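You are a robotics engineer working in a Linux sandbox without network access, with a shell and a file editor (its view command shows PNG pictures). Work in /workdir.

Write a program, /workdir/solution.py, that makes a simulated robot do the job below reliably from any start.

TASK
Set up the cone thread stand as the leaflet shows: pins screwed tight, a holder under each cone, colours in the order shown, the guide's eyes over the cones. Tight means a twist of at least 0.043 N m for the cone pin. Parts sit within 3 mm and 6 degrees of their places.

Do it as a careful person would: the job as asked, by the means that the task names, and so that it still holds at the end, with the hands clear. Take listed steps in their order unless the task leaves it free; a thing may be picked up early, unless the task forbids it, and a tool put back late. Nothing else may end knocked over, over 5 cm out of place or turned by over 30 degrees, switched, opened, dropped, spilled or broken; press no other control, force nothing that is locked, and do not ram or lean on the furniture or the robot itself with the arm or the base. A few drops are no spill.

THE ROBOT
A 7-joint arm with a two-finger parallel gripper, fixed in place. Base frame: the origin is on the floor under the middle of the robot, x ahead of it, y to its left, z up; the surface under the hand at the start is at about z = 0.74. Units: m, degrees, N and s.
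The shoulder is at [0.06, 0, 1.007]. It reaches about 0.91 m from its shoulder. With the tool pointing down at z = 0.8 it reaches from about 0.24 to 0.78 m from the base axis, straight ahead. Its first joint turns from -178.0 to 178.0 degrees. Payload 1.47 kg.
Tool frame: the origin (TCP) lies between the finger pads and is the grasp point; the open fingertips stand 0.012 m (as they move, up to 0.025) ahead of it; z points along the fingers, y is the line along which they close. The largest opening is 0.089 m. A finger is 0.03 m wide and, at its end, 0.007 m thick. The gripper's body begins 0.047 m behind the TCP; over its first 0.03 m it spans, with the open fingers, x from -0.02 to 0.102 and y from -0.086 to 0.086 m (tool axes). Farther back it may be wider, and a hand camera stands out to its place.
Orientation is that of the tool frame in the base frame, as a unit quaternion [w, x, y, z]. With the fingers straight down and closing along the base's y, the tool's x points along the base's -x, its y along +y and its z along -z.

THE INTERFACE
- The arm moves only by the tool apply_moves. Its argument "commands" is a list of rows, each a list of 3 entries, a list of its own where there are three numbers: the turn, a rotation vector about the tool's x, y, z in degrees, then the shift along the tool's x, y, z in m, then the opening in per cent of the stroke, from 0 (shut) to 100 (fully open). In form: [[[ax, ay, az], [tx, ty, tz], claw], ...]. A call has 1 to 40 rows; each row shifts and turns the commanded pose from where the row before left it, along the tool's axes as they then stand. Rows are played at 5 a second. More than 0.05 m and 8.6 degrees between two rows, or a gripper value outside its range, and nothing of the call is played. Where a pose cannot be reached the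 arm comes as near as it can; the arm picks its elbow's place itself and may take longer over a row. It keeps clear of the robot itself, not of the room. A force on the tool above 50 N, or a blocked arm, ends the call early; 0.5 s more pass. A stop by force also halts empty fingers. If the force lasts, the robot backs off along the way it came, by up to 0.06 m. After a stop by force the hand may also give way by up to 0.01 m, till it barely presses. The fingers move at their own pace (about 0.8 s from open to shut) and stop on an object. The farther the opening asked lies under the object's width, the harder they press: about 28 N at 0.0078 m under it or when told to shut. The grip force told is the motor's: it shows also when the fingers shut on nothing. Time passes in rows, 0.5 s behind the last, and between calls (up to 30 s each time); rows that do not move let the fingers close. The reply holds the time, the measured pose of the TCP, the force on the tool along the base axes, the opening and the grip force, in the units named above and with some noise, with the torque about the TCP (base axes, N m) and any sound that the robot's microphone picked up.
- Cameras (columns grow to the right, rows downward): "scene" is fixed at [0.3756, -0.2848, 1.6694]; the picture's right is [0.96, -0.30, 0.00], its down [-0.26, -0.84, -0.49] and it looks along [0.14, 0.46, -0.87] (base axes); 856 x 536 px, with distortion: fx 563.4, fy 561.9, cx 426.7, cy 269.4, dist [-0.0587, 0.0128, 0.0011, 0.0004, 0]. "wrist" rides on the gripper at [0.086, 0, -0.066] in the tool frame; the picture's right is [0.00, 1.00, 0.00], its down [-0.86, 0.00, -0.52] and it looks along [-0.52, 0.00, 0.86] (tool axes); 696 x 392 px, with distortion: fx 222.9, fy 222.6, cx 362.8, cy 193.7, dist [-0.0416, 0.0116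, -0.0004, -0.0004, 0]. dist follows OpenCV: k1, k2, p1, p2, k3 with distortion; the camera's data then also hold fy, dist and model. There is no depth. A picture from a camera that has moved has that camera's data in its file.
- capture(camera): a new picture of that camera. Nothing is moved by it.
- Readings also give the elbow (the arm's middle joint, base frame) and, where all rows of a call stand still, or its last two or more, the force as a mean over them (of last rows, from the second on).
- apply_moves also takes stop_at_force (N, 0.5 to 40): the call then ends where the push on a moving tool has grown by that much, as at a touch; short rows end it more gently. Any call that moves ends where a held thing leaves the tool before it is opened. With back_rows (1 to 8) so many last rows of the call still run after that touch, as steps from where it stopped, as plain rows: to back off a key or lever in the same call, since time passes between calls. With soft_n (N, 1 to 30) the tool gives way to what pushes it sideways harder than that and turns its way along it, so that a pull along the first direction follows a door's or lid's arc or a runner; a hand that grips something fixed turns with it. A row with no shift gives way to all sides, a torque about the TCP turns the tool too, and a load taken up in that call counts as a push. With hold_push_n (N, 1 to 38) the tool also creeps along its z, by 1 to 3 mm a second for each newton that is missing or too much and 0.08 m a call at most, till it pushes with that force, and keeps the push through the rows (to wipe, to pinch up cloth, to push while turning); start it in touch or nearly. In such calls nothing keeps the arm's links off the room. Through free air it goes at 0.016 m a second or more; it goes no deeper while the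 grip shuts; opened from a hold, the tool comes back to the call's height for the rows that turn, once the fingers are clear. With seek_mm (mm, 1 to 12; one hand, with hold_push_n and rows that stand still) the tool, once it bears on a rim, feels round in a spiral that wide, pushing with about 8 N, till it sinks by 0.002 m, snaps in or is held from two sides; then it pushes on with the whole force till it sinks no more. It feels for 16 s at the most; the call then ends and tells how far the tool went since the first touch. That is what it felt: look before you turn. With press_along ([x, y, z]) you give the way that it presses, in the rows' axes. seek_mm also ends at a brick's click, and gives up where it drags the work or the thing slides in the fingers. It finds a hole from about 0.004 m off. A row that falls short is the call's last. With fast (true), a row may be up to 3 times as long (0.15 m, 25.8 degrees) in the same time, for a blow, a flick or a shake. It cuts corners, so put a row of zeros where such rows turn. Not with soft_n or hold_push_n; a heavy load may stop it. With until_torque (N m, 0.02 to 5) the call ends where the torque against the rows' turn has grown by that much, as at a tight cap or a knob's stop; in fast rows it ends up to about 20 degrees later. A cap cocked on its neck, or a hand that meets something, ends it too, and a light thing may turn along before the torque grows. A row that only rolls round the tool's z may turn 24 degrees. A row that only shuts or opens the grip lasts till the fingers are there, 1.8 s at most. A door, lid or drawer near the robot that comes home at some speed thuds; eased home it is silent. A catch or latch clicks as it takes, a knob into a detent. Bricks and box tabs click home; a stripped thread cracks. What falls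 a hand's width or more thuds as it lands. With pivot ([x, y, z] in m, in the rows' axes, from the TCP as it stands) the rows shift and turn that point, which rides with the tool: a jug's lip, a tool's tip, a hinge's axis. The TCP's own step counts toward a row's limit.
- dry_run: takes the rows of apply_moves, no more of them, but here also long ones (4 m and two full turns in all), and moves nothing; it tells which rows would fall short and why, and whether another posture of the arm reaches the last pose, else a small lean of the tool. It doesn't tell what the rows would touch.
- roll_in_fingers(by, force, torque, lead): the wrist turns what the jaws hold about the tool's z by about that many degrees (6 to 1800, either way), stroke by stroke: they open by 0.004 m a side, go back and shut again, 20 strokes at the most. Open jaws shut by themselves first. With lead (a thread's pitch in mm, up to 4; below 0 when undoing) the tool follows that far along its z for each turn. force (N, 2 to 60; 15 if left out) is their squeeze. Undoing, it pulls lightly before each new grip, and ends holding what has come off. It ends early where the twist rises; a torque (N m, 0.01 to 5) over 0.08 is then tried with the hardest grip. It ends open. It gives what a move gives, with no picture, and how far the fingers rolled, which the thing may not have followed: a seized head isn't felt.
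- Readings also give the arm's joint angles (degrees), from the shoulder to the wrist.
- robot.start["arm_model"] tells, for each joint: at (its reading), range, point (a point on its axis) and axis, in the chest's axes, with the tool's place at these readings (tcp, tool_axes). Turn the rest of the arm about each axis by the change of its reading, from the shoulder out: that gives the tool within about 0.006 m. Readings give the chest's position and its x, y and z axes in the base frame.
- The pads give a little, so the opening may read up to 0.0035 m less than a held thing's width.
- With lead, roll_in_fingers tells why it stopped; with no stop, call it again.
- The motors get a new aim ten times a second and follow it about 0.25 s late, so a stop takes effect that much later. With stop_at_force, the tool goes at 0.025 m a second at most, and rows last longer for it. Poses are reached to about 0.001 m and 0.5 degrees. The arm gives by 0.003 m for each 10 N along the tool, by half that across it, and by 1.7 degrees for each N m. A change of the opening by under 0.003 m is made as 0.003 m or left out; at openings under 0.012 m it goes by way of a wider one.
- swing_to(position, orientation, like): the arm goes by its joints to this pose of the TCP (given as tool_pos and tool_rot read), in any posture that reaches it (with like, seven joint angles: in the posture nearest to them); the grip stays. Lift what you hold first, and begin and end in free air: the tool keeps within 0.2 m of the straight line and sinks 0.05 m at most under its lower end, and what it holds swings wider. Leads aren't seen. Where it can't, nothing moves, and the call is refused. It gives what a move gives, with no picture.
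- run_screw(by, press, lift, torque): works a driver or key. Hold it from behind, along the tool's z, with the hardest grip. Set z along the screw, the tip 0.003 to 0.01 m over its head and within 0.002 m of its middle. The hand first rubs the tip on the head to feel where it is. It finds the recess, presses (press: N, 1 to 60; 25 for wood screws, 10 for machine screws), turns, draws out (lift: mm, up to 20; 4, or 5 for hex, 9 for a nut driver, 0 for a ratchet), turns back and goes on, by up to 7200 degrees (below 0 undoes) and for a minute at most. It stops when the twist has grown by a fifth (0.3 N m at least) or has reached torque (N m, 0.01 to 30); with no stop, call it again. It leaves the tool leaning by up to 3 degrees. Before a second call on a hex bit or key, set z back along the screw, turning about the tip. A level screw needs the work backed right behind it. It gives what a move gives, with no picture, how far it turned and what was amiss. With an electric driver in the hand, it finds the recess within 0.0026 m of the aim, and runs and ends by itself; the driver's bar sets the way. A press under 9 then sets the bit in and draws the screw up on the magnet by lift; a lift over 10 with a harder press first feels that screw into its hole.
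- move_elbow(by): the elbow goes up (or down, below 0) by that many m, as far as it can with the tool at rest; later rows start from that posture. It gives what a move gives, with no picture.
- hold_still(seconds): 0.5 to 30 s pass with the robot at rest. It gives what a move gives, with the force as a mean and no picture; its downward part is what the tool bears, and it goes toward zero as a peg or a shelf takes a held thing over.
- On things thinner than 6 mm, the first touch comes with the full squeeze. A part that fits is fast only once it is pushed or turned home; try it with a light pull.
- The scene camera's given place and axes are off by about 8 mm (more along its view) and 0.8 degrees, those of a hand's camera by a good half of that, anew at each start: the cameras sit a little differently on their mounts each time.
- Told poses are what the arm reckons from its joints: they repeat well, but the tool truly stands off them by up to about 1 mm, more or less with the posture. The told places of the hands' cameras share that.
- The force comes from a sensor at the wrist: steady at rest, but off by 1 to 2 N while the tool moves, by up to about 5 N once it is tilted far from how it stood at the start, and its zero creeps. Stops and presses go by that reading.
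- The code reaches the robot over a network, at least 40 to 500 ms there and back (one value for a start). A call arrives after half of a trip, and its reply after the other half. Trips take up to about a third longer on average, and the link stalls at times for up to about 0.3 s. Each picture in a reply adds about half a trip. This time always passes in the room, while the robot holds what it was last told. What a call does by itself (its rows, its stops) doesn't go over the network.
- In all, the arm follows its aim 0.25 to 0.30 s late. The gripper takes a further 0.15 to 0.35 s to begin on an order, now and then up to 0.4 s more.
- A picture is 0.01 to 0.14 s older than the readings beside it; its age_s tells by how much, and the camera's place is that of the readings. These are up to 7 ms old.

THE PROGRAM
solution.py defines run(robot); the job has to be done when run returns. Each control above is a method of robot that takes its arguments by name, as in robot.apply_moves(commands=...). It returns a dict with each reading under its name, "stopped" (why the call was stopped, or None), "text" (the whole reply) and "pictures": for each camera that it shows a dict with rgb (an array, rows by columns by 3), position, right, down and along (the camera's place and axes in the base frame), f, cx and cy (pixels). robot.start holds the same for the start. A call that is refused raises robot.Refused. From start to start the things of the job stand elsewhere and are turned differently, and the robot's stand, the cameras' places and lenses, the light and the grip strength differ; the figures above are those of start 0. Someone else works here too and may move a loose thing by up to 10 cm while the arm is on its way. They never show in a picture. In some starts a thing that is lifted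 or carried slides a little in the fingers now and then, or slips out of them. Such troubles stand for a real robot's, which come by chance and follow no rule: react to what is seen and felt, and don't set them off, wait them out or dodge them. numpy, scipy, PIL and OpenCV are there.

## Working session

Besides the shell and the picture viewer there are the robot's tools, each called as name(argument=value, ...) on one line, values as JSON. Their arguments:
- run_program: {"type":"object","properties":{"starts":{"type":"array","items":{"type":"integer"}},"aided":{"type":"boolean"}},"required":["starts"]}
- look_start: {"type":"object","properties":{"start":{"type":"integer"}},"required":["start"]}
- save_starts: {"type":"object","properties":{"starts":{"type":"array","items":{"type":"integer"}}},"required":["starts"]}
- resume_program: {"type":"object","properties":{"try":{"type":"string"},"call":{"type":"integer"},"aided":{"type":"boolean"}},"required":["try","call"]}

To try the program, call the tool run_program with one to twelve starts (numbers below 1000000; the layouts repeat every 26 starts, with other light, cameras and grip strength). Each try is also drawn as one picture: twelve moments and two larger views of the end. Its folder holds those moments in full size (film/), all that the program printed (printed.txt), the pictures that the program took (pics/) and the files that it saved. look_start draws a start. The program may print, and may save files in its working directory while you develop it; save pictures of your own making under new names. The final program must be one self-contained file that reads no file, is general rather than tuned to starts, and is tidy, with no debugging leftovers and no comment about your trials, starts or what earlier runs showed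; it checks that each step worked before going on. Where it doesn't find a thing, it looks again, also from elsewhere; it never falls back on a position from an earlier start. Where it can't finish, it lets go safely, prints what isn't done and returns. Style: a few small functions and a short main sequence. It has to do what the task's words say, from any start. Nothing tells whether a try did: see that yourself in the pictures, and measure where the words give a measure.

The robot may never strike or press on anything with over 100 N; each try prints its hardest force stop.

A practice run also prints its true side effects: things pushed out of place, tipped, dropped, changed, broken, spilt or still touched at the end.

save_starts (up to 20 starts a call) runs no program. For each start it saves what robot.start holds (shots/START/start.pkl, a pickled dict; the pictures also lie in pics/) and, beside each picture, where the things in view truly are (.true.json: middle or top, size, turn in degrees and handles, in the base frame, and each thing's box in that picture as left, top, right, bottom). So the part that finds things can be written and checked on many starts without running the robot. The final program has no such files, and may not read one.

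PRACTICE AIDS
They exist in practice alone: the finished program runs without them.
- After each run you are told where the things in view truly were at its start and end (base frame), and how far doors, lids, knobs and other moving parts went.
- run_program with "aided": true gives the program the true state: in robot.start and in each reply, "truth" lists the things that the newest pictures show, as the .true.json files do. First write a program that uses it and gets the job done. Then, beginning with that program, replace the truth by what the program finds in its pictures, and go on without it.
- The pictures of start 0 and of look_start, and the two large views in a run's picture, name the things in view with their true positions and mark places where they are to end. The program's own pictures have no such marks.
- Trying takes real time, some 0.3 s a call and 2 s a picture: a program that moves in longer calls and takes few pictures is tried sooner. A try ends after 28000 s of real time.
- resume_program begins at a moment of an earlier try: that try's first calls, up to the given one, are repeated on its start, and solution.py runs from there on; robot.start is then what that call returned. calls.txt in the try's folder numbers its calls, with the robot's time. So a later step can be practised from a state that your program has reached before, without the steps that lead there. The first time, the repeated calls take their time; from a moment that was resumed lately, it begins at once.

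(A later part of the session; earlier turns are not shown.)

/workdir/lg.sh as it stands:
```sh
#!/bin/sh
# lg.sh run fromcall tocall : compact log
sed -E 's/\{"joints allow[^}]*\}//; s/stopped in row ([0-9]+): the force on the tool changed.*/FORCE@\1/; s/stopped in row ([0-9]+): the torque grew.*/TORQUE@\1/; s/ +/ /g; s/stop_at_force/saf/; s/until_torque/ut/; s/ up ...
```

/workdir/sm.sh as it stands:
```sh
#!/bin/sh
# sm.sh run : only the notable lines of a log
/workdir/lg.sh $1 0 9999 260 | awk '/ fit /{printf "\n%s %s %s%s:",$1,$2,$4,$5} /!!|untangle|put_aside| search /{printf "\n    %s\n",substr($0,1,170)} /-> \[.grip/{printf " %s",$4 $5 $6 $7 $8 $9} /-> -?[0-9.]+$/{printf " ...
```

```bash
cd /workdir && ./sm.sh 029_start15 | cut -c1-220 | head -40; ./lg.sh 029_start15 440 560 200 | head -150
```

```text
45.3 #28 pin(-80,: (turn15t0L46o38s0c1.7) L3.0 L-0.2 (turn15t0L46o38s0.0cinf)
291.7 #133 pin(0,: (turn30t0L46o38s0c1.9) L3.0 L0.1 (turn148t0L46o38s0.0cinf)
483.8 #222 pin(80,: (turn45t15L46o38s0c3.3) L2.9 L-0.1 (turn141t0L46o38s0.0cinf)
679.1 #311 holder(-80,: (turn75t15L11o67s0c2.6) L49.6p True0.71
729.1 #330 holder(0,: (turn345t0L11o67s0c3.0) L69.3pp True0.66
784.3 #349 holder(80,: (turn0t15L11o67s0c2.8) L68.7p True0.62
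827.2 #367 cone(-80,: (turn45t15L58o74s0c1.8) L0.1 True0.91
864.3 #384 cone(0,: (turn45t0L58o74s0c1.5) L0.8 True0.89
902.3 #402 cone(80,: (turn45t0L58o74s0c1.5) L-0.0 True0.92
939.2 #419 mast(0,: (turn0t15L145o40s0c1.9) L30.1s L29.1sppp L27.8ppp L27.7ppp L27.3ppp L27.1ppp L27.2ppp
    1190.3 #471 !! TROUBLE the mast didn't go in 0.79
 L26.8ppp L26.8ppp L26.4ppp L26.2ppp L-4.9 False0.19
    1330.2 #504 search mast[394.2 605.3 758. ] y53.4 LOST

1516.0 #598 guide(0,: (turn270t15L7o54s0c2.9) L0.2
    1566.4 #614 search guide[526.4 307.3 740. ] y-150.0 LOST
 (turn90t15L7o54s0c2.7) L-9.0 False0.29
    1627.4 #643 search guide[393.9 605.1 918. ] y-36.4 LOST

    1793.0 #726 !! TROUBLE the guide wasn't found 0.18

    1793.0 #726 search guide[393.9 605.1 918. ] y-36.4 LOST

    1962.2 #808 !! TROUBLE the guide wasn't found 0.17

    1962.2 #808 search guide[393.9 605.1 918. ] y-36.4 LOST

    1980.1 #814 untangle 61.110

    2136.1 #892 !! TROUBLE the guide wasn't found 0.17

    2136.1 #892 search guide[393.9 605.1 918. ] y-36.4 LOST

    2305.1 #973 !! TROUBLE the guide wasn't found 0.19

    2305.1 #973 search guide[393.9 605.1 918. ] y-36.4 LOST

    2479.7 #1056 !! TROUBLE the guide wasn't found 0.19

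1022.2 #440 . 40 {'soft_n': 2} [395. 603.4 959.6] h54.7 t15.7 F [0.1 0.8 7.3] M0.000 w11.9 g24 J48,34,20,77,-16,55,15 e33 
1031.1 #440 lower [393.8 605.8 931.7] h54.5 t15.2 0.035
1031.1 #441 . 4 [393.3 603.5 957.5] h54.7 t14.8 F [ 0.3 0. -0.7] M0.000 w11.9 g24 J48,35,20,77,-16,56,15 e32 
1032.8 #442 . 3 {'saf': 4} [393.4 606.4 964.1] h54.1 t15.0 F [ 0.7 0.2 -1.4] M0.020 w11.9 g23 J48,35,19,75,-16,57,16 e32 
1034.3 #443 . 16 {'saf': 4} [393.4 606.3 959.5] h54.1 t15.0 F [ 0.6 0.5 -0.2] M0.010 w11.9 g24 J48,35,19,76,-16,57,16 e32 FORCE@4
1036.0 #443 -> 27.8
1036.0 #444 . 40 {'soft_n': 2} [394.1 607.6 959.6] h54.1 t15.2 F [ 0.5 -0.1 7.6] M0.010 w11.9 g24 J48,36,19,75,-16,57,16 e32 
1044.9 #445 . 40 {'soft_n': 2} [394. 607.6 959.5] h54.1 t15.2 F [ 0.8 -0.1 7.4] M0.020 w11.9 g24 J48,35,19,75,-16,56,16 e33 
1053.8 #446 . 40 {'soft_n': 2} [394. 607.6 959.5] h54.1 t15.2 F [0.9 0.1 7.3] M0.020 w11.9 g24 J48,35,19,75,-16,56,16 e33 
1062.7 #446 lower [392. 605.8 931.7] h54.5 t15.2 0.035
1062.7 #447 . 4 [392.2 604.6 959.2] h54.6 t14.6 F [ 0.4 0.6 -1.2] M0.000 w11.9 g24 J48,35,19,76,-16,57,15 e33 
1064.4 #448 . 3 {'saf': 4} [391.5 605.2 963.1] h54.6 t15.1 F [ 0.7 0.8 -1.3] M0.010 w11.9 g24 J48,34,20,76,-16,57,15 e32 
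1065.8 #449 . 16 {'saf': 4} [391.5 605.4 959.4] h54.7 t15.2 F [ 0.5 0.5 -0.1] M0.010 w11.9 g24 J48,35,20,77,-16,56,15 e33 FORCE@4
1067.5 #449 -> 27.7
1067.5 #450 . 40 {'soft_n': 2} [392.4 606.1 959.4] h54.6 t15.4 F [0.8 0. 7.4] M0.010 w11.9 g24 J48,35,20,77,-16,56,15 e33 
1076.5 #451 . 40 {'soft_n': 2} [392.3 606.2 959.4] h54.6 t15.4 F [0.8 0.2 7.5] M0.010 w11.9 g24 J48,35,20,77,-16,56,15 e33 
1085.3 #452 . 40 {'soft_n': 2} [392.3 606.2 959.4] h54.6 t15.4 F [0.9 0.3 7.4] M0.010 w11.9 g24 J48,35,20,77,-16,56,15 e33 
1094.2 #452 lower [391.1 604.2 931.7] h54.5 t15.2 0.035
1094.2 #453 . 4 [390.7 604. 959.2] h54.6 t15.0 F [1.1 0.9 1.5] M0.010 w11.9 g24 J48,34,20,77,-16,56,15 e32 
1095.9 #454 . 3 {'saf': 4} [391.1 603.4 962.6] h54.6 t14.9 F [ 0.8 0.5 -1.3] M0.010 w11.9 g24 J48,34,19,76,-16,57,16 e32 
1097.4 #455 . 15 {'saf': 4} [391. 604. 959.] h54.6 t15.0 F [ 0.6 0.7 -0.5] M0.010 w11.9 g24 J48,34,19,77,-16,56,16 e32 FORCE@4
1099.0 #455 -> 27.3
1099.0 #456 . 40 {'soft_n': 2} [391.8 605.4 959. ] h54.6 t15.2 F [0.6 0. 7.6] M0.010 w11.9 g24 J48,35,19,76,-16,56,16 e32 
1107.9 #457 . 40 {'soft_n': 2} [391.8 605.5 958.9] h54.6 t15.2 F [0.8 0.2 7.6] M0.010 w11.9 g24 J48,35,19,76,-16,56,16 e32 
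1116.8 #458 . 40 {'soft_n': 2} [391.8 605.4 958.9] h54.6 t15.3 F [0.7 0.4 7.3] M0.010 w11.9 g24 J48,35,19,77,-16,56,16 e32 
1125.7 #458 lower [392. 602.7 931.7] h54.5 t15.2 0.034
1125.7 #459 . 4 [390.7 601.3 959. ] h54.6 t15.2 F [0.5 1.2 1.7] M0.010 w11.9 g24 J48,34,20,78,-16,55,15 e33 
1127.4 #460 . 3 {'saf': 4} [391.9 602.7 961.4] h54.6 t15.0 F [ 0.5 0.4 -1.4] M0.020 w11.9 g24 J48,34,20,77,-16,56,15 e32 
1128.9 #461 . 15 {'saf': 4} [392.2 603. 958.8] h54.1 t15.1 F [ 0.8 0.4 -0.6] M0.010 w11.9 g24 J48,34,19,77,-16,56,16 e32 FORCE@4
1130.5 #461 -> 27.1
1130.5 #462 . 40 {'soft_n': 2} [392.5 604.2 958.6] h54.2 t15.2 F [0.4 0.9 7.4] M0.000 w11.9 g24 J48,34,19,77,-16,56,16 e32 
1139.4 #463 . 40 {'soft_n': 2} [392.6 604.2 958.6] h54.1 t15.3 F [0.4 1. 7.4] M0.000 w11.9 g24 J48,34,19,77,-16,56,16 e32 
1148.2 #464 . 40 {'soft_n': 2} [392.6 604.2 958.6] h54.1 t15.3 F [0.4 0.9 7.4] M0.000 w11.9 g24 J48,34,19,77,-16,56,16 e32 
1157.2 #464 lower [393.8 602.7 931.7] h54.5 t15.2 0.034
1157.2 #465 . 4 [392.8 600.9 959.1] h54.6 t14.6 F [0.2 0.6 0.1] M0.000 w11.9 g24 J48,34,19,77,-15,56,15 e33 
1158.8 #466 . 3 {'saf': 4} [394.1 603. 961.4] h54.5 t15.2 F [ 0.6 0.8 -1.5] M0.000 w11.9 g24 J48,34,19,77,-16,56,15 e33 
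1160.3 #467 . 15 {'saf': 4} [394.3 603. 958.9] h54.5 t15.5 F [ 0.3 0.7 -0.4] M0.000 w11.9 g24 J48,34,19,78,-16,55,15 e33 FORCE@4
1162.0 #467 -> 27.2
1162.0 #468 . 40 {'soft_n': 2} [395. 604.2 958.6] h54.5 t15.4 F [0.8 0.8 7.5] M0.000 w11.9 g23 J48,35,19,77,-16,56,15 e32 
1170.9 #469 . 40 {'soft_n': 2} [395. 604.5 958.6] h54.6 t15.3 F [0.5 0.4 8.5] M0.010 w11.9 g24 J48,35,19,77,-16,56,15 e32 
1179.8 #470 . 40 {'soft_n': 2} [395.1 604.7 958.6] h54.6 t15.4 F [0.6 0.5 7.3] M0.000 w11.9 g24 J48,35,19,77,-16,56,15 e33 
1188.6 #471 . 4 [392.1 602.5 971.9] h54.6 t14.6 F [ 0.6 0.6 -1.4] M0.010 w11.9 g24 J48,34,20,75,-15,58,15 e31 
1190.3 #471 !! TROUBLE the mast didn't go in 0.79
1190.3 #471 set_down place[394.8 606.8 758. ]
1190.3 #471 aim place[394.8 606.8 758. ]
1190.3 #473 . 3 [393.1 604.4 979.8] h54.1 t15.4 F [ 0.4 0.5 -1.3] M0.010 w11.9 g24 J48,34,19,74,-15,59,15 e31 
1192.2 #474 check_load
1192.2 #474 -> load moved [-1. -1.2 0. ] lean 0.1 y0.0 [0.9, 0.96, 0.47, 0.96, 0.79, 0.39, 0.9, 0.9, 0.37, 0.9] [] est mid [394.1 605.9 896.1]
1192.2 #474 confirm base[371. 573.4 740. ] y-35.5
1192.2 #474 -> base[369.8 572.3 740. ] y-36.6 0.75
1192.2 #474 -> [394.2 605.3 758. ] h-126.6 t180.0 cpu0.4
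1192.2 #474 seat [393.3 604. 931.7] h53.4 t15.2 place[394.2 605.3 758. ]
1192.2 #474 lower [393.3 604. 931.7] h53.4 t15.2 0.048
1192.2 #475 . 4 [393.5 603.2 979.5] h53.6 t15.3 F [ 0.6 0.6 -1.5] M0.010 w11.9 g24 J48,34,19,75,-15,58,16 e31 
1194.8 #476 . 3 {'saf': 4} [393.2 604.3 977.2] h53.6 t15.3 F [ 0.5 0.4 -1.4] M0.020 w11.9 g24 J48,34,19,75,-15,58,16 e30 
1196.3 #477 . 20 {'saf': 4} [393.2 605.1 958.5] h53.6 t15.3 F [ 0.7 0.5 -0.1] M0.010 w11.9 g24 J48,35,19,77,-16,56,16 e32 FORCE@9
1198.9 #477 -> 26.8
1198.9 #478 . 40 {'soft_n': 2} [393. 605.3 958.3] h53.5 t15.9 F [0.9 0. 7.3] M0.020 w11.9 g23 J48,34,19,78,-16,55,17 e32 
1207.8 #479 . 40 {'soft_n': 2} [393. 605.4 958.3] h53.6 t16.0 F [1. 0.2 7.4] M0.020 w11.9 g24 J48,34,19,78,-16,55,17 e32 
1216.7 #480 . 40 {'soft_n': 2} [393. 605.5 958.3] h53.6 t16.0 F [0.9 0.4 7.2] M0.010 w11.9 g24 J48,34,19,78,-16,55,17 e32 
1225.6 #480 lower [395.1 604. 931.7] h53.4 t15.2 0.034
1225.6 #481 . 4 [394.7 603.4 958.6] h53.1 t14.7 F [0.8 1. 1.5] M0.020 w11.9 g23 J48,35,19,76,-16,57,16 e31 
1227.2 #482 . 3 {'saf': 4} [394.6 603.9 960.9] h53.6 t15.3 F [ 0.4 0.9 -1.5] M-0.010 w11.9 g24 J48,34,19,77,-16,56,16 e32 
1228.7 #483 . 15 {'saf': 4} [395. 604.4 958.5] h53.7 t15.4 F [ 0.6 0.3 -0.7] M0.020 w11.9 g24 J48,35,19,77,-16,56,16 e32 FORCE@4
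1230.3 #483 -> 26.8
1230.3 #484 . 40 {'soft_n': 2} [395.4 605.3 958. ] h53.5 t15.9 F [0.5 0.8 7.3] M0.000 w11.9 g24 J48,34,19,77,-16,55,16 e31 
1239.2 #485 . 40 {'soft_n': 2} [395.5 605.3 958. ] h53.5 t15.9 F [0.6 1. 7.3] M0.000 w11.9 g24 J48,34,19,77,-16,55,16 e32 
1248.1 #486 . 40 {'soft_n': 2} [395.6 605.3 958. ] h53.5 t15.9 F [0.5 1. 7.2] M0.000 w11.9 g24 J48,34,19,77,-16,55,16 e32 
1257.0 #486 lower [394.2 605.5 931.7] h53.4 t15.2 0.033
1257.0 #487 . 4 [393.9 604. 958.4] h53.4 t14.7 F [0.8 0.8 1.4] M0.000 w11.9 g24 J49,35,19,76,-16,57,16 e31 
1258.7 #488 . 3 {'saf': 4} [393.8 605.5 960. ] h53.4 t14.9 F [ 0.4 0.5 -1.3] M0.000 w11.9 g24 J48,35,19,76,-16,56,16 e32 
1260.2 #489 . 15 {'saf': 4} [394. 605.9 958.1] h53.5 t15.1 F [ 0.7 0.8 -0.5] M0.010 w11.9 g24 J48,35,19,76,-16,56,16 e32 FORCE@4
1261.8 #489 -> 26.4
1261.8 #490 . 40 {'soft_n': 2} [394.7 607. 958.1] h53.5 t15.3 F [0.5 1.3 7.3] M0.000 w11.9 g24 J49,35,19,76,-16,56,16 e32 
1270.7 #491 . 40 {'soft_n': 2} [394.7 607. 958.1] h53.5 t15.3 F [0.6 1.3 7.1] M-0.010 w11.9 g24 J49,35,19,76,-16,56,16 e32 
1279.5 #492 . 40 {'soft_n': 2} [394.8 607. 958.1] h53.5 t15.4 F [0.6 1.2 7.1] M0.000 w11.9 g24 J49,35,19,76,-16,56,16 e32 
1288.4 #492 lower [392.4 605.5 931.7] h53.4 t15.2 0.033
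1288.4 #493 . 4 [392.4 604.7 958.1] h53.5 t15.0 F [1. 0.8 2.1] M0.000 w11.9 g24 J48,35,19,76,-16,56,16 e32 
1290.1 #494 . 3 {'saf': 4} [391.4 604.8 959.7] h53.4 t14.6 F [ 0.3 0.1 -1.5] M0.010 w11.9 g24 J49,35,19,76,-16,57,16 e31 
1291.6 #495 . 15 {'saf': 4} [391.3 605.1 957.9] h53.4 t14.7 F [ 0.3 0.4 -0.6] M0.000 w11.9 g24 J49,35,19,76,-16,57,16 e31 FORCE@4
1293.2 #495 -> 26.2
1293.2 #496 . 40 {'soft_n': 2} [392.6 606.3 957.5] h53.5 t15.1 F [ 0.4 -0.1 7.2] M0.000 w11.9 g24 J49,35,19,76,-16,56,17 e31 
1302.1 #497 . 40 {'soft_n': 2} [392.7 606.7 957.5] h53.5 t15.2 F [0.7 0.2 7.2] M0.000 w11.9 g24 J49,35,19,76,-16,56,17 e31 
1311.0 #498 . 40 {'soft_n': 2} [392.7 606.8 957.4] h53.5 t15.2 F [0.8 0.5 6.9] M0.010 w11.9 g24 J49,35,19,76,-16,56,17 e31 
1319.9 #498 lower [391.5 604. 931.7] h53.4 t15.2 0.033
1319.9 #499 . 4 [390.2 602.4 956. ] h53.6 t14.9 F [ 0. 0.5 -1.3] M-0.010 w11.9 g24 J49,34,19,78,-16,56,17 e32 
1321.6 #500 . 3 {'saf': 4} [391.4 604. 961. ] h53.5 t15.2 F [ 0.3 0.3 -1.7] M0.000 w11.9 g24 J48,34,19,77,-16,56,16 e32 
1323.1 #501 . 15 {'saf': 4} [391.1 603.1 926.8] h53.5 t15.2 F [ 0.2 0.2 -0.4] M0.010 w11.9 g24 J48,35,18,81,-16,51,17 e34 FORCE@14
1326.8 #501 -> -4.9
1326.8 #501 let_go
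1326.8 #502 . 1 [391.1 603.2 926.8] h53.5 t15.2 F [ 0.3 0.4 -0.9] M0.010 w40.0 g0 J48,35,18,81,-16,51,17 e34 
1328.5 #503 . 4 [391.3 603.6 982. ] h53.5 t15.2 F [ 0. 0.6 -1.1] M-0.010 w40.0 g0 J49,34,19,74,-15,59,16 e30 
1330.2 #503 sits mast[394.2 605.3 758. ] y53.4 LOST
1330.2 #504 -> False 0.19 mast[393.6 605.3 758.6] y54.2 up2 LOST
1330.2 #504 search mast[394.2 605.3 758. ] y53.4 LOST
1330.2 #504 scan mast[394.2 605.3 758. ] y53.4 LOST [394.2 605.3 848. ]
1330.2 #506 . 22 [ 377.8 576.9 1008.9] h-73.9 t-0.1 F [ 0.1 0.2 -0.1] M0.000 w88.7 g0 J62,43,-1,48,1,89,135 e1 
1336.5 #509 . 16 [ 378.8 575.5 1010.3] h16.2 t0.0 F [0.1 0.2 0.1] M0.000 w88.7 g0 J55,44,12,48,-8,89,48 e13 
1341.5 #512 . 16 [ 378.9 577.3 1010.5] h105.7 t0.2 F [ 0.3 0.4 -0.4] M0.010 w88.7 g0 J50,45,25,47,-18,90,-38 e26 
1346.6 #515 . 17 [ 377.7 576.2 1010.8] h-163.8 t0.0 F [ 0.2 -0.5 -0.3] M0.010 w88.7 g0 J45,48,37,46,-27,93,-125 e38 
1351.8 #516 review . .
1351.8 #516 -> [] cpu4.0
1351.8 #516 -> mast[394.8 606.3 758.4] y53.6 LOST score 0.17 mid [394.8 606.3 848.4] [] cpu5.7
1351.8 #516 scan mast[394.2 605.3 758. ] y53.4 LOST [370. 536.9 740. ]
1351.8 #518 . 5 [ 369.9 536.6 1009.7] h-164.8 t-0.0 F [ 0.3 0.5 -0.2] M0.000 w88.7 g0 J34,36,41,68,-22,84,-124 e59 
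1360.0 #519 . move_ 0 {'by': 0.1} [ 370.3 536.5 1009.7] h-164.8 t-0.0 F [ 0.3 -0.2 -0.5] M0.000 w88.7 g0 J38,34,33,68,-18,83,-126 e46 {'out of reach, approached as far as the arm can': 'row 1'}
1361.4 #522 . 16 [ 370.1 537.3 1010.2] h105.0 t-0.3 F [ 0.4 -0.1 0. ] M0.010 w88.7 g0 J48,32,19,68,-10,82,-40 e26 
1366.4 #525 . 16 [ 370.3 537.2 1009.8] h14.9 t0.0 F [ 0.2 -0.2 0.4] M0.010 w88.7 g0 J56,30,6,69,-3,81,47 e8 
1371.5 #528 . 16 [ 370.5 536.9 1010.2] h-74.7 t-0.1 F [0.4 0.1 0.2] M0.000 w88.7 g0 J67,30,-10,69,5,81,132 e14 
1376.6 #529 review . .
1376.6 #529 -> [] cpu4.6
1376.6 #529 -> mast[394.4 606.7 762.5] y48.8 LOST score 0.31 mid [394.4 606.7 852.5] [] cpu6.4
1376.6 #529 scan mast[394.2 605.3 758. ] y53.4 LOST [260. 346.4 740. ]
1376.6 #531 . 10 [ 259.6 346.9 1010.2] h-75.3 t0.2 F [-0.1 -0.2 -0.2] M0.000 w88.7 g0 J69,-15,-8,125,-2,70,137 e12 
1386.5 #534 . 16 [ 259.9 346.5 1009.9] h15.1 t0.0 F [ 0.2 -0.1 -0.5] M0.010 w88.7 g0 J82,-16,-20,125,-6,70,50 e28 
1391.6 #537 . 16 [ 259.4 346.7 1010.2] h105.0 t0.1 F [ 0.1 -0.1 0. ] M0.000 w88.7 g0 J93,-17,-29,125,-9,70,-37 e45 
1396.6 #538 . move_ 0 {'by': 0.1} [ 259.4 346.7 1010.2] h105.0 t0.1 F [ 0.2 0. -0.2] M0.000 w88.7 g0 J93,-17,-29,125,-9,70,-37 e45 {'out of reach, approached as far as the arm can': 'row 1'}
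1397.8 #541 . 16 [ 259.8 345.9 1010.5] h-165.2 t-0.0 F [ 0. 0.1 -0.2] M0.000 w88.7 g0 J107,-21,-42,125,-14,71,-122 e73 
1402.9 #542 . move_ 0 {'by': 0.1} [ 259.8 345.9 1010.3] h-165.2 t-0.0 F [-0.1 0. -0.3] M0.010 w88.7 g0 J95,-18,-31,125,-10,70,-126 e49 {'out of reach, approached as far as the arm can': 'row 1'}
1404.3 #543 review . .
1404.3 #543 -> [] cpu4.7
1404.3 #543 -> mast[231.7 690.9 738.7] y44.4 LOST score -0.03 mid [231.7 690.9 828.7] [] cpu6.4
1404.3 #543 scan mast[394.2 605.3 758. ] y53.4 LOST [ 60. 620. 740.]
1404.3 #545 . 14 [ 59.7 619.8 1009.4] h-135.0 t0.0 F [ 0.3 0.2 -0.3] M0.000 w88.7 g0 J102,31,-19,69,10,81,-140 e25 
1415.0 #548 . 16 [ 59.7 619.7 1010.4] h135.1 t-0.3 F [ 0.1 0.1 -0.1] M0.000 w88.7 g0 J112,34,-34,68,18,83,-55 e47 
1420.1 #549 . move_ 0 {'by': 0.1} [ 59.8 619.8 1010.8] h135.1 t-0.3 F [ 0.2 -0.1 -0.2] M0.010 w88.7 g0 J104,32,-21,68,11,82,-51 e29 {'out of reach, approached as far as the arm can': 'row 1'}
1421.5 #552 . 16 [ 59.9 620. 1008.8] h44.8 t0.1 F [ 0.5 0. -0.1] M0.010 w88.7 g0 J110,34,-31,68,17,83,36 e44 
1426.6 #553 . move_ 0 {'by': 0.1} [ 59.7 620. 1009.2] h44.9 t0.1 F [ 0.2 0.1 -0.1] M0.010 w88.7 g0 J103,32,-20,68,10,82,40 e27 {'out of reach, approached as far as the arm can': 'row 1'}
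1428.0 #556 . 16 [ 59.8 620.2 1010.7] h-44.9 t0.0 F [ 0.2 -0.1 -0.3] M0.010 w88.7 g0 J110,34,-31,68,17,83,126 e44 
1433.0 #557 . move_ 0 {'by': 0.1} [ 59.7 620.2 1011. ] h-44.9 t-0.1 F [ 0. 0.3 -0.6] M0.000 w88.7 g0 J103,32,-20,68,10,82,130 e26 {'out of reach, approached as far as the arm can': 'row 1'}
1434.4 #558 review . .
1434.4 #558 -> [] cpu3.8
1434.4 #558 -> mast[231.4 692.2 746.4] y49.9 LOST score 0.02 mid [231.4 692.2 836.4] [] cpu5.5
1434.4 #558 scan mast[394.2 605.3 758. ] y53.4 LOST [596.9 310. 740. ]
1434.4 #560 . 21 [ 598. 309.7 1010.7] h-105.0 t0.2 F [ 0.4 0.2 -0.4] M0.010 w88.7 g0 J54,35,-37,67,21,84,124 e53 
```

```bash
cd /workdir && ./lg.sh 029_start15 419 440 260; ./lg.sh 029_start15 0 28 400 | grep -E "mount|review|->"; ls runs/029_start15 runs/029_start15/film; cat dev/w1.py
```

```text
 939.2 #419 -> True 0.92 orangecone[424.7 509.1 763.5] y-6.4 LOST
 939.2 #419 fit mast (0, 41)
 939.2 #419 next_leg mast[230.6 689.6 744. ] y44.9 place[394.2 605.7 758. ]
 939.2 #419 -> ['grip(turn0 t15 L145 o40 s0 c1.9)', 'place[394.2 605.7 758. ]'] cpu0.1
 939.2 #419 take mast[230.6 689.6 744. ] y44.9 grip(turn0 t15 L145 o40 s0 c1.9)
 939.2 #419 reach_round mast[230.6 689.6 744. ] y44.9 grip(turn0 t15 L145 o40 s0 c1.9)
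 939.2 #421 . 13 [227.7 688. 971.3] h44.7 t14.7 F [ 0.5 0.4 -0.2] M0.000 w39.7 g0 J69,42,17,62,-22,67,43 e26 
 943.9 #422 review .
 943.9 #422 -> [] cpu0.7
 943.9 #422 confirm rack[181. 640.2 740. ] y44.9
 943.9 #422 -> rack[181.1 641.1 740. ] y44.9 0.7
 943.9 #423 . 3 [227.7 688.1 967.9] h44.7 t14.7 F [ 0.5 0.7 -0.3] M-0.010 w39.7 g0 J69,42,17,62,-22,66,43 e26 
 946.8 #424 . 4 {'saf': 8} [228. 687.2 917.6] h45.1 t15.2 F [ 0.9 0.3 -0.2] M0.020 w39.7 g0 J68,42,17,70,-23,58,44 e29 
 950.1 #425 . 1 [228. 687.2 917.7] h45.1 t15.2 F [ 0.9 0.2 -0.3] M0.020 w11.9 g24 J68,42,17,70,-23,58,44 e29 
 951.8 #426 . 5 [228.3 687.3 947. ] h45.2 t15.1 F [ 0.6 0.5 -1.5] M0.010 w11.9 g24 J68,41,17,67,-22,62,43 e28 
 953.7 #426 set_down place[394.2 605.7 758. ]
 953.7 #426 aim place[394.2 605.7 758. ]
 953.7 #428 . 12 [391.3 602. 980.9] h53.7 t15.3 F [ 0.3 0.4 -1.2] M0.000 w11.9 g24 J48,33,20,75,-16,59,16 e31 
 957.9 #429 check_load
 957.9 #429 -> load moved [-0.5 -0.9 0. ] lean 0.3 y0.1 [0.93, 0.97, 0.45, 0.97, 0.83, 0.51, 0.91, 0.91, 0.51, 0.91] [] est mid [393.7 604.4 897.2]
 957.9 #429 confirm base[369.8 572.7 740. ] y-36.4
 957.9 #429 -> base[371. 573.4 740. ] y-35.5 0.79
 957.9 #429 -> [394.8 606.8 758. ] h-125.5 t180.0 cpu0.9
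 957.9 #429 seat [392.9 604.2 931.7] h54.5 t15.2 place[394.8 606.8 758. ]
 957.9 #429 lower [392.9 604.2 931.7] h54.5 t15.2 0.048
 957.9 #430 . 4 [392.6 605.1 979. ] h54.2 t15.3 F [ 0.5 0.2 -1.5] M0.020 w11.9 g23 J48,34,20,74,-16,59,16 e32 
 960.5 #431 . 3 {'saf': 4} [393.1 603.8 976.8] h54.7 t15.3 F [ 0.3 0.2 -1.1] M0.010 w11.9 g24 J47,34,20,75,-16,58,15 e33 
 962.0 #432 . 20 {'saf': 4} [393.2 604.3 961.8] h54.7 t15.4 F [ 0.6 0.7 -0.2] M0.000 w11.9 g24 J47,34,20,77,-16,56,15 e34 FORCE@8
 964.5 #432 -> 30.1
 964.5 #433 . 5 {'seek_mm': 2} [392. 604.4 961. ] h54.2 t15.7 F [ 1. -0.7 6.7] M0.010 w11.9 g24 J48,34,20,78,-16,55,16 e33 {'the tool went since the first touch': [-0.0013, -0.0001, -0.001]}
 982.0 #433 lower [394.7 604.2 931.7] h54.5 t15.2 0.036
 982.0 #434 . 4 [393.5 603.5 959.8] h54.9 t14.8 F [ 0.1 0. -0.6] M0.010 w11.9 g24 J47,35,20,76,-16,57,15 e34 
 983.7 #435 . 3 {'saf': 4} [394.8 604.6 965.2] h54.5 t15.1 F [ 0.5 0.6 -1.2] M0.000 w11.9 g24 J48,35,20,76,-16,57,15 e32 
 985.2 #436 . 16 {'saf': 4} [395. 604.7 960.8] h54.5 t15.2 F [ 0.5 0.8 -0.7] M0.000 w11.9 g24 J48,35,20,76,-16,56,15 e33 FORCE@4
 987.0 #436 -> 29.1
 987.0 #437 . 5 {'seek_mm': 2} [394.1 602.9 959.6] h54.1 t16.1 F [0.3 0.9 5.9] M0.010 w11.9 g24 J48,34,19,78,-16,54,16 e33 {'the tool went since the first touch': [-0.0007, -0.0019, -0.0012]}
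1004.5 #438 . 40 {'soft_n': 2} [394.9 603.5 959.6] h54.7 t15.7 F [0. 0.7 7.2] M0.010 w11.9 g24 J48,34,20,77,-16,55,15 e33 
1013.3 #439 . 40 {'soft_n': 2} [394.9 603.5 959.6] h54.7 t15.7 F [-0.1 0.7 7.3] M0.000 w11.9 g24 J48,34,20,77,-16,55,15 e33 
1022.2 #440 . 40 {'soft_n': 2} [395. 603.4 959.6] h54.7 t15.7 F [0.1 0.8 7.3] M0.000 w11.9 g24 J48,34,20,77,-16,55,15 e33 
1031.1 #440 lower [393.8 605.8 931.7] h54.5 t15.2 0.035
 45.3 #28 review . .
 45.3 #28 -> ['base[369.9 572.3 740. ] y-36.4 by 345'] cpu1.0
 45.3 #28 review . .
 45.3 #28 -> ['rack[181.2 641. 740. ] y45.0 by 500', 'creamcone[560.2 475.4 740. ] y0.0 up0 by 235', 'purplecone[468.6 377. 740. ] y0.0 up0 by 129', 'orangecone[375.6 351.7 740. ] y0.0 up0 by 155', 'holder[549. 274.4 740. ] y0.0 up0 by 61', 'holder[651.5 404.3 740. ] y0.0 up0 by 221', 'holder[430.1 259.8 740. ] y0.0 up0 by 64', 'guide[145.3 763.2 740. ] y150.4 up0 by 620'] cpu24.6
 45.3 #28 -> mount [-2.7 -1.2 2.8] base[369.8 572.2 740. ] y-36.4; rack[181.2 641. 740. ] y45.0 up0; creamcone[560.2 475.4 740. ] y0.0 up0; purplecone[468.6 377. 740. ] y0.0 up0; orangecone[375.6 351.7 740. ] y0.0 up0; holder[549. 274.4 740. ] y0.0 up0; holder[651.5 404.3 740. ] y0.0 up0; holder[430.1 259.8 740. ] y0.0 up0; guide[145.3 763.2 740. ] y150.4 up0; pin[131.8 591.5 744. ] y45.0 up0; pin
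 45.3 #28 -> ['grip(turn15 t0 L46 o38 s0 c1.7)', 'place[294.1 604.4 755. ]'] cpu1.3
runs/029_start15:
calls.txt
film
film.png
log.txt
looks.pkl
pics
printed.txt
solution.py

runs/029_start15/film:
00_0s.png
01_96s.png
02_165s.png
03_323s.png
04_623s.png
05_958s.png
06_1189s.png
07_1640s.png
08_2244s.png
09_2909s.png
10_3227s.png
11_3693s.png
exec(open('/workdir/dev/lib.py').read())
# w1.py run half n n n ... : crops round the TCP with the modelled parts drawn
L=runlooks(sys.argv[1]);h=int(sys.argv[2]);ims=[]
for n in map(int,sys.argv[3:]):
    l=L[max(m for m in L if m<=n)];v,P=view_of(l);P=[p for p,x in zip(P,l['lost']) if not x]
    if l['load']:P.append(Part(KINDS[l['load'][0]],l['tool']@l['load'][1]))
    s=max(1,round(200/h));c=apply(l['tool'],UP*.02)
    ims.append(np.vstack([draw(v,[],s,crop=(c,h)),draw(v,P,s,crop=(c,h))]))
cv2.imwrite('/workdir/tmp/v.png',np.hstack(ims))
```

View /workdir/runs/029_start15/film.png

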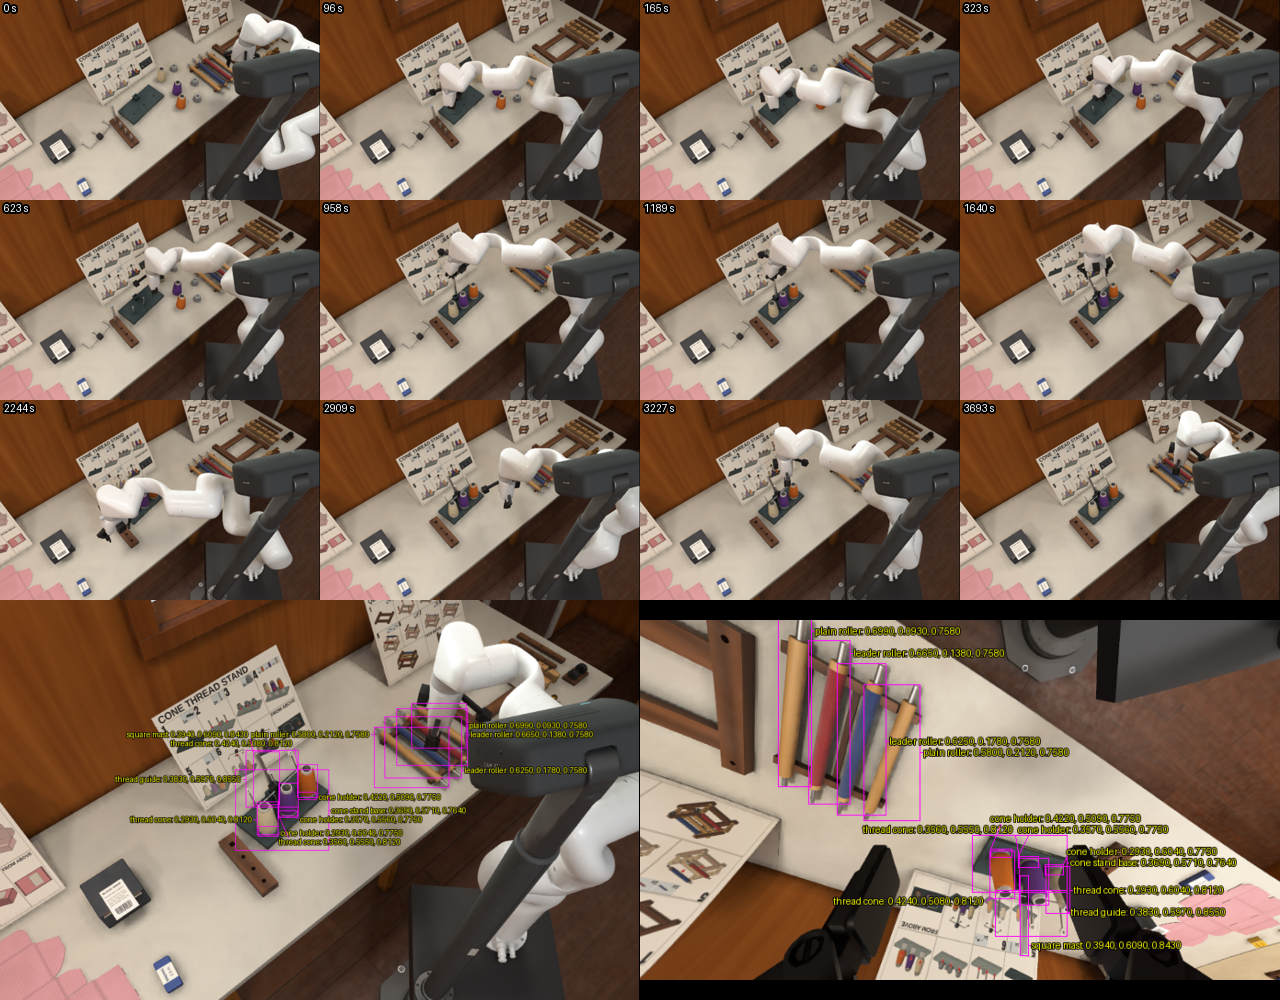

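```bash
cd /workdir && python3 dev/w1.py 029_start15 130 429 474 504 516 643; ./lg.sh 029_start15 585 645 230 | grep -v "  \. " | head -60; cat runs/029_start15/printed.txt | tail -5 | cut -c1-600
```

```text
1487.2 #586 . 15 [ 381.6 574.5 1012.2] h-74.2 t-0.2 F [ 0.1 0.1 -0.2] M0.000 w88.7 g0 J47,46,31,46,-22,92,143 e32 
1497.6 #589 . 16 [ 381.4 575. 1009.7] h15.6 t0.0 F [ 0. 0. -0.2] M0.000 w88.7 g0 J44,48,40,46,-29,93,56 e42 
1502.7 #590 . move_ 0 {'by': 0.1} [ 381.2 574.9 1009.6] h15.6 t0.0 F [0. 0.1 0.2] M0.010 w88.7 g0 J44,48,39,46,-28,93,56 e41 {'out of reach, approached as far as the arm can': 'row 1'}
1504.2 #593 . 16 [ 381.8 574.8 1009.8] h105.7 t0.2 F [-0.1 0.3 -0.3] M0.010 w88.7 g0 J41,50,48,47,-35,94,-32 e52 
1509.3 #594 . move_ 0 {'by': 0.1} [ 381.7 574.7 1009.6] h105.8 t0.2 F [ 0.2 0.1 -0.5] M0.000 w88.7 g0 J50,45,22,48,-15,90,-39 e23 {'out of reach, approached as far as the arm can': 'row 1'}
1510.9 #597 . 16 [ 381.4 575.1 1009.9] h-164.4 t-0.0 F [ 0.1 0.2 -0.5] M0.000 w88.7 g0 J45,47,35,47,-24,91,-126 e38 
1516.0 #598 review . .
1516.0 #598 -> [] cpu4.6
1516.0 #598 -> mast[394.7 605.4 758.5] y-54.6 LOST score 0.20 mid [394.7 605.4 848.5] [] cpu6.5
1516.0 #598 -> mast[394.2 605.3 758. ] y-36.6 base
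1516.0 #598 fit guide (0, 41)
1516.0 #598 next_leg guide[145.5 763.2 740. ] y150.5 place[394.2 605.3 918. ]
1516.0 #598 -> ['grip(turn270 t15 L7 o54 s0 c2.9)', 'place[526.4 307.3 740. ] table y-150'] cpu3.9
1516.0 #598 take guide[145.5 763.2 740. ] y150.5 grip(turn270 t15 L7 o54 s0 c2.9)
1516.0 #598 reach_round guide[145.5 763.2 740. ] y150.5 grip(turn270 t15 L7 o54 s0 c2.9)
1516.0 #600 . 24 [143.4 757.8 830.1] h60.7 t14.8 F [ 0.1 0.6 -0.6] M0.000 w53.9 g0 J82,62,9,48,-16,57,31 e11 
1533.5 #601 review .
1533.5 #601 -> [] cpu0.4
1533.5 #601 confirm guide[145.6 761.4 740. ] y150.6
1533.5 #601 -> guide[145.6 761.4 740. ] y150.6 0.67
1533.5 #602 . 3 [143.3 757.6 825.2] h60.7 t15.1 F [ 0.4 0.8 -0.7] M0.010 w53.9 g0 J81,62,9,50,-16,56,32 e12 
1536.0 #603 . 4 {'saf': 8} [143.9 757.8 774.9] h60.7 t15.0 F [ 0.1 0.5 -1. ] M0.000 w53.9 g0 J81,66,8,50,-17,51,32 e12 
1539.4 #604 confirm guide[145.6 761.4 740. ] y150.6 2
1539.4 #604 -> guide[145.7 761.3 740. ] y150.8 0.51
1539.4 #605 . 1 [143.9 757.8 775. ] h60.7 t15.0 F [ 0.2 0.5 -1. ] M0.000 w26.1 g24 J81,66,8,50,-17,51,32 e12 
1541.9 #606 . 5 [143.7 757.9 805.1] h60.7 t15.0 F [ 0.2 0.5 -1.1] M0.000 w26.1 g24 J81,64,8,50,-17,54,32 e12 
1543.8 #606 set_down place[526.4 307.3 740. ] table y-150
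1543.8 #606 aim place[526.4 307.3 740. ] table y-150
1543.8 #608 . 36 [527.6 303.9 807.4] h120.1 t14.6 F [ 0.4 0.7 -0.7] M0.030 w26.1 g24 J25,29,4,106,18,47,-104 e8 
1555.3 #609 check_load
1555.3 #609 -> load moved [ 1.1 -0.2 0. ] lean 0.4 y0.9 [0.59, 0.53, 0.63, 0.6, 0.56, 0.49, 0.6, 0.44, 0.2, 0.35] [] est mid [526.8 306.9 785.4]
1555.3 #609 -> [526.4 307.3 740. ] h30.0 t180.0 cpu3.8
1555.3 #609 lower [527.2 304.1 775. ] h120.0 t15.0 0.030
1555.3 #610 . 4 [527.5 303.5 804.9] h120.1 t15.0 F [ 0.4 0.4 -0.9] M0.030 w26.1 g24 J25,29,4,107,18,46,-105 e8 
1558.4 #611 . 3 {'saf': 4} [527.7 304.6 802.3] h120.1 t15.2 F [ 0.5 0.2 -0.5] M0.030 w26.1 g24 J25,30,4,106,18,47,-105 e8 
1559.8 #612 . 14 {'saf': 4} [527.2 304.4 775.2] h120.1 t15.0 F [ 0.3 0. -0.1] M0.030 w26.1 g24 J24,32,5,107,19,43,-106 e11 FORCE@12
1563.0 #612 -> 0.2
1563.0 #612 let_go
1563.0 #613 . 1 [527.1 304.4 775.2] h120.1 t15.0 F [ 0.3 0.1 -0.5] M0.020 w53.9 g0 J24,32,5,107,19,43,-106 e11 
1564.7 #614 . 4 [526.9 304.2 830. ] h120.1 t15.0 F [ 0.3 0.6 -0.3] M0.030 w53.9 g0 J24,26,5,106,17,49,-103 e9 
1566.4 #614 search guide[526.4 307.3 740. ] y-150.0 LOST
1566.4 #614 scan guide[526.4 307.3 740. ] y-150.0 LOST [526.4 307.3 753. ]
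1566.4 #616 . 12 [526.5 307.5 985.3] h168.1 t0.1 F [-0.3 0.2 0.1] M0.010 w88.7 g0 J25,17,10,93,-3,71,-133 e11 
1570.0 #619 . 16 [526.7 307.6 984.9] h78.4 t0.1 F [ 0.2 0.2 -0.1] M0.000 w88.7 g0 J32,16,1,93,-0,70,-45 e2 
1575.1 #622 . 16 [526.5 307.5 984.8] h-11.6 t0.1 F [ 0.3 0.4 -0.1] M0.010 w88.7 g0 J42,17,-10,93,3,70,43 e12 
1580.2 #625 . 16 [526.5 307.6 985.2] h-101.8 t0.1 F [ 0.5 0. -0.2] M0.010 w88.7 g0 J50,18,-19,92,6,71,131 e21 
1585.2 #626 review . .
1585.2 #626 -> ['guide[525.4 309. 740. ] y-150.0 by 2'] cpu4.1
1585.2 #626 -> guide[525.9 308.9 740.9] y-149.9 score 0.65 mid [525.9 308.9 753.9] [] cpu6.6
1585.2 #626 -> guide[525.9 308.9 740.9] y-149.9 None
1585.2 #626 next_leg guide[525.9 308.9 740.9] y-149.9 place[394.2 605.3 918. ]
1585.2 #626 -> ['grip(turn90 t15 L7 o54 s0 c2.7)', 'place[394.2 605.3 918. ]'] cpu0.5
1585.2 #626 take guide[525.9 308.9 740.9] y-149.9 grip(turn90 t15 L7 o54 s0 c2.7)
1585.2 #626 reach_round guide[525.9 308.9 740.9] y-149.9 grip(turn90 t15 L7 o54 s0 c2.7)
1585.2 #628 . 11 [524.4 312. 830.9] h-59.9 t15.1 F [-0.3 0. -0.1] M0.010 w53.9 g0 J54,29,-18,104,-8,51,104 e34 
1596.5 #629 review .
1596.5 #629 -> [] cpu0.4
1596.5 #629 confirm guide[525.9 308.9 740.9] y-149.9
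1596.5 #629 -> guide[525.4 309.2 740.9] y-149.9 0.47
1596.5 #630 . 3 [523.1 313.1 826.6] h-59.9 t15.1 F [-0.1 -0.2 0. ] M0.020 w53.9 g0 J54,29,-18,104,-8,51,104 e35 
Trying again, as the guide wasn't found.
Trying again, as the guide wasn't found.
Trying again, as the guide wasn't found.
Stopped, as the guide couldn't be fitted. Not fitted: guide
cpu 642 troubles [(471, "the mast didn't go in"), (504, 'search mast'), (614, 'search guide'), (643, 'search guide'), (726, "the guide wasn't found"), (726, 'search guide'), (808, "the guide wasn't found"), (808, 'search guide'), (892, "the guide wasn't found"), (892, 'search guide'), (973, "the guide wasn't found"), (973, 'search guide'), (1056, "the guide wasn't found"), (1056, 'search guide'), (1139, "the guide wasn't found"), (1139, 'search guide'), (1222, "the guide wasn't found"), (1222, 'search guide'), (1301, "the guide wasn't found"), (1301, 'search guide'), (1383, "the guide wasn't f
```

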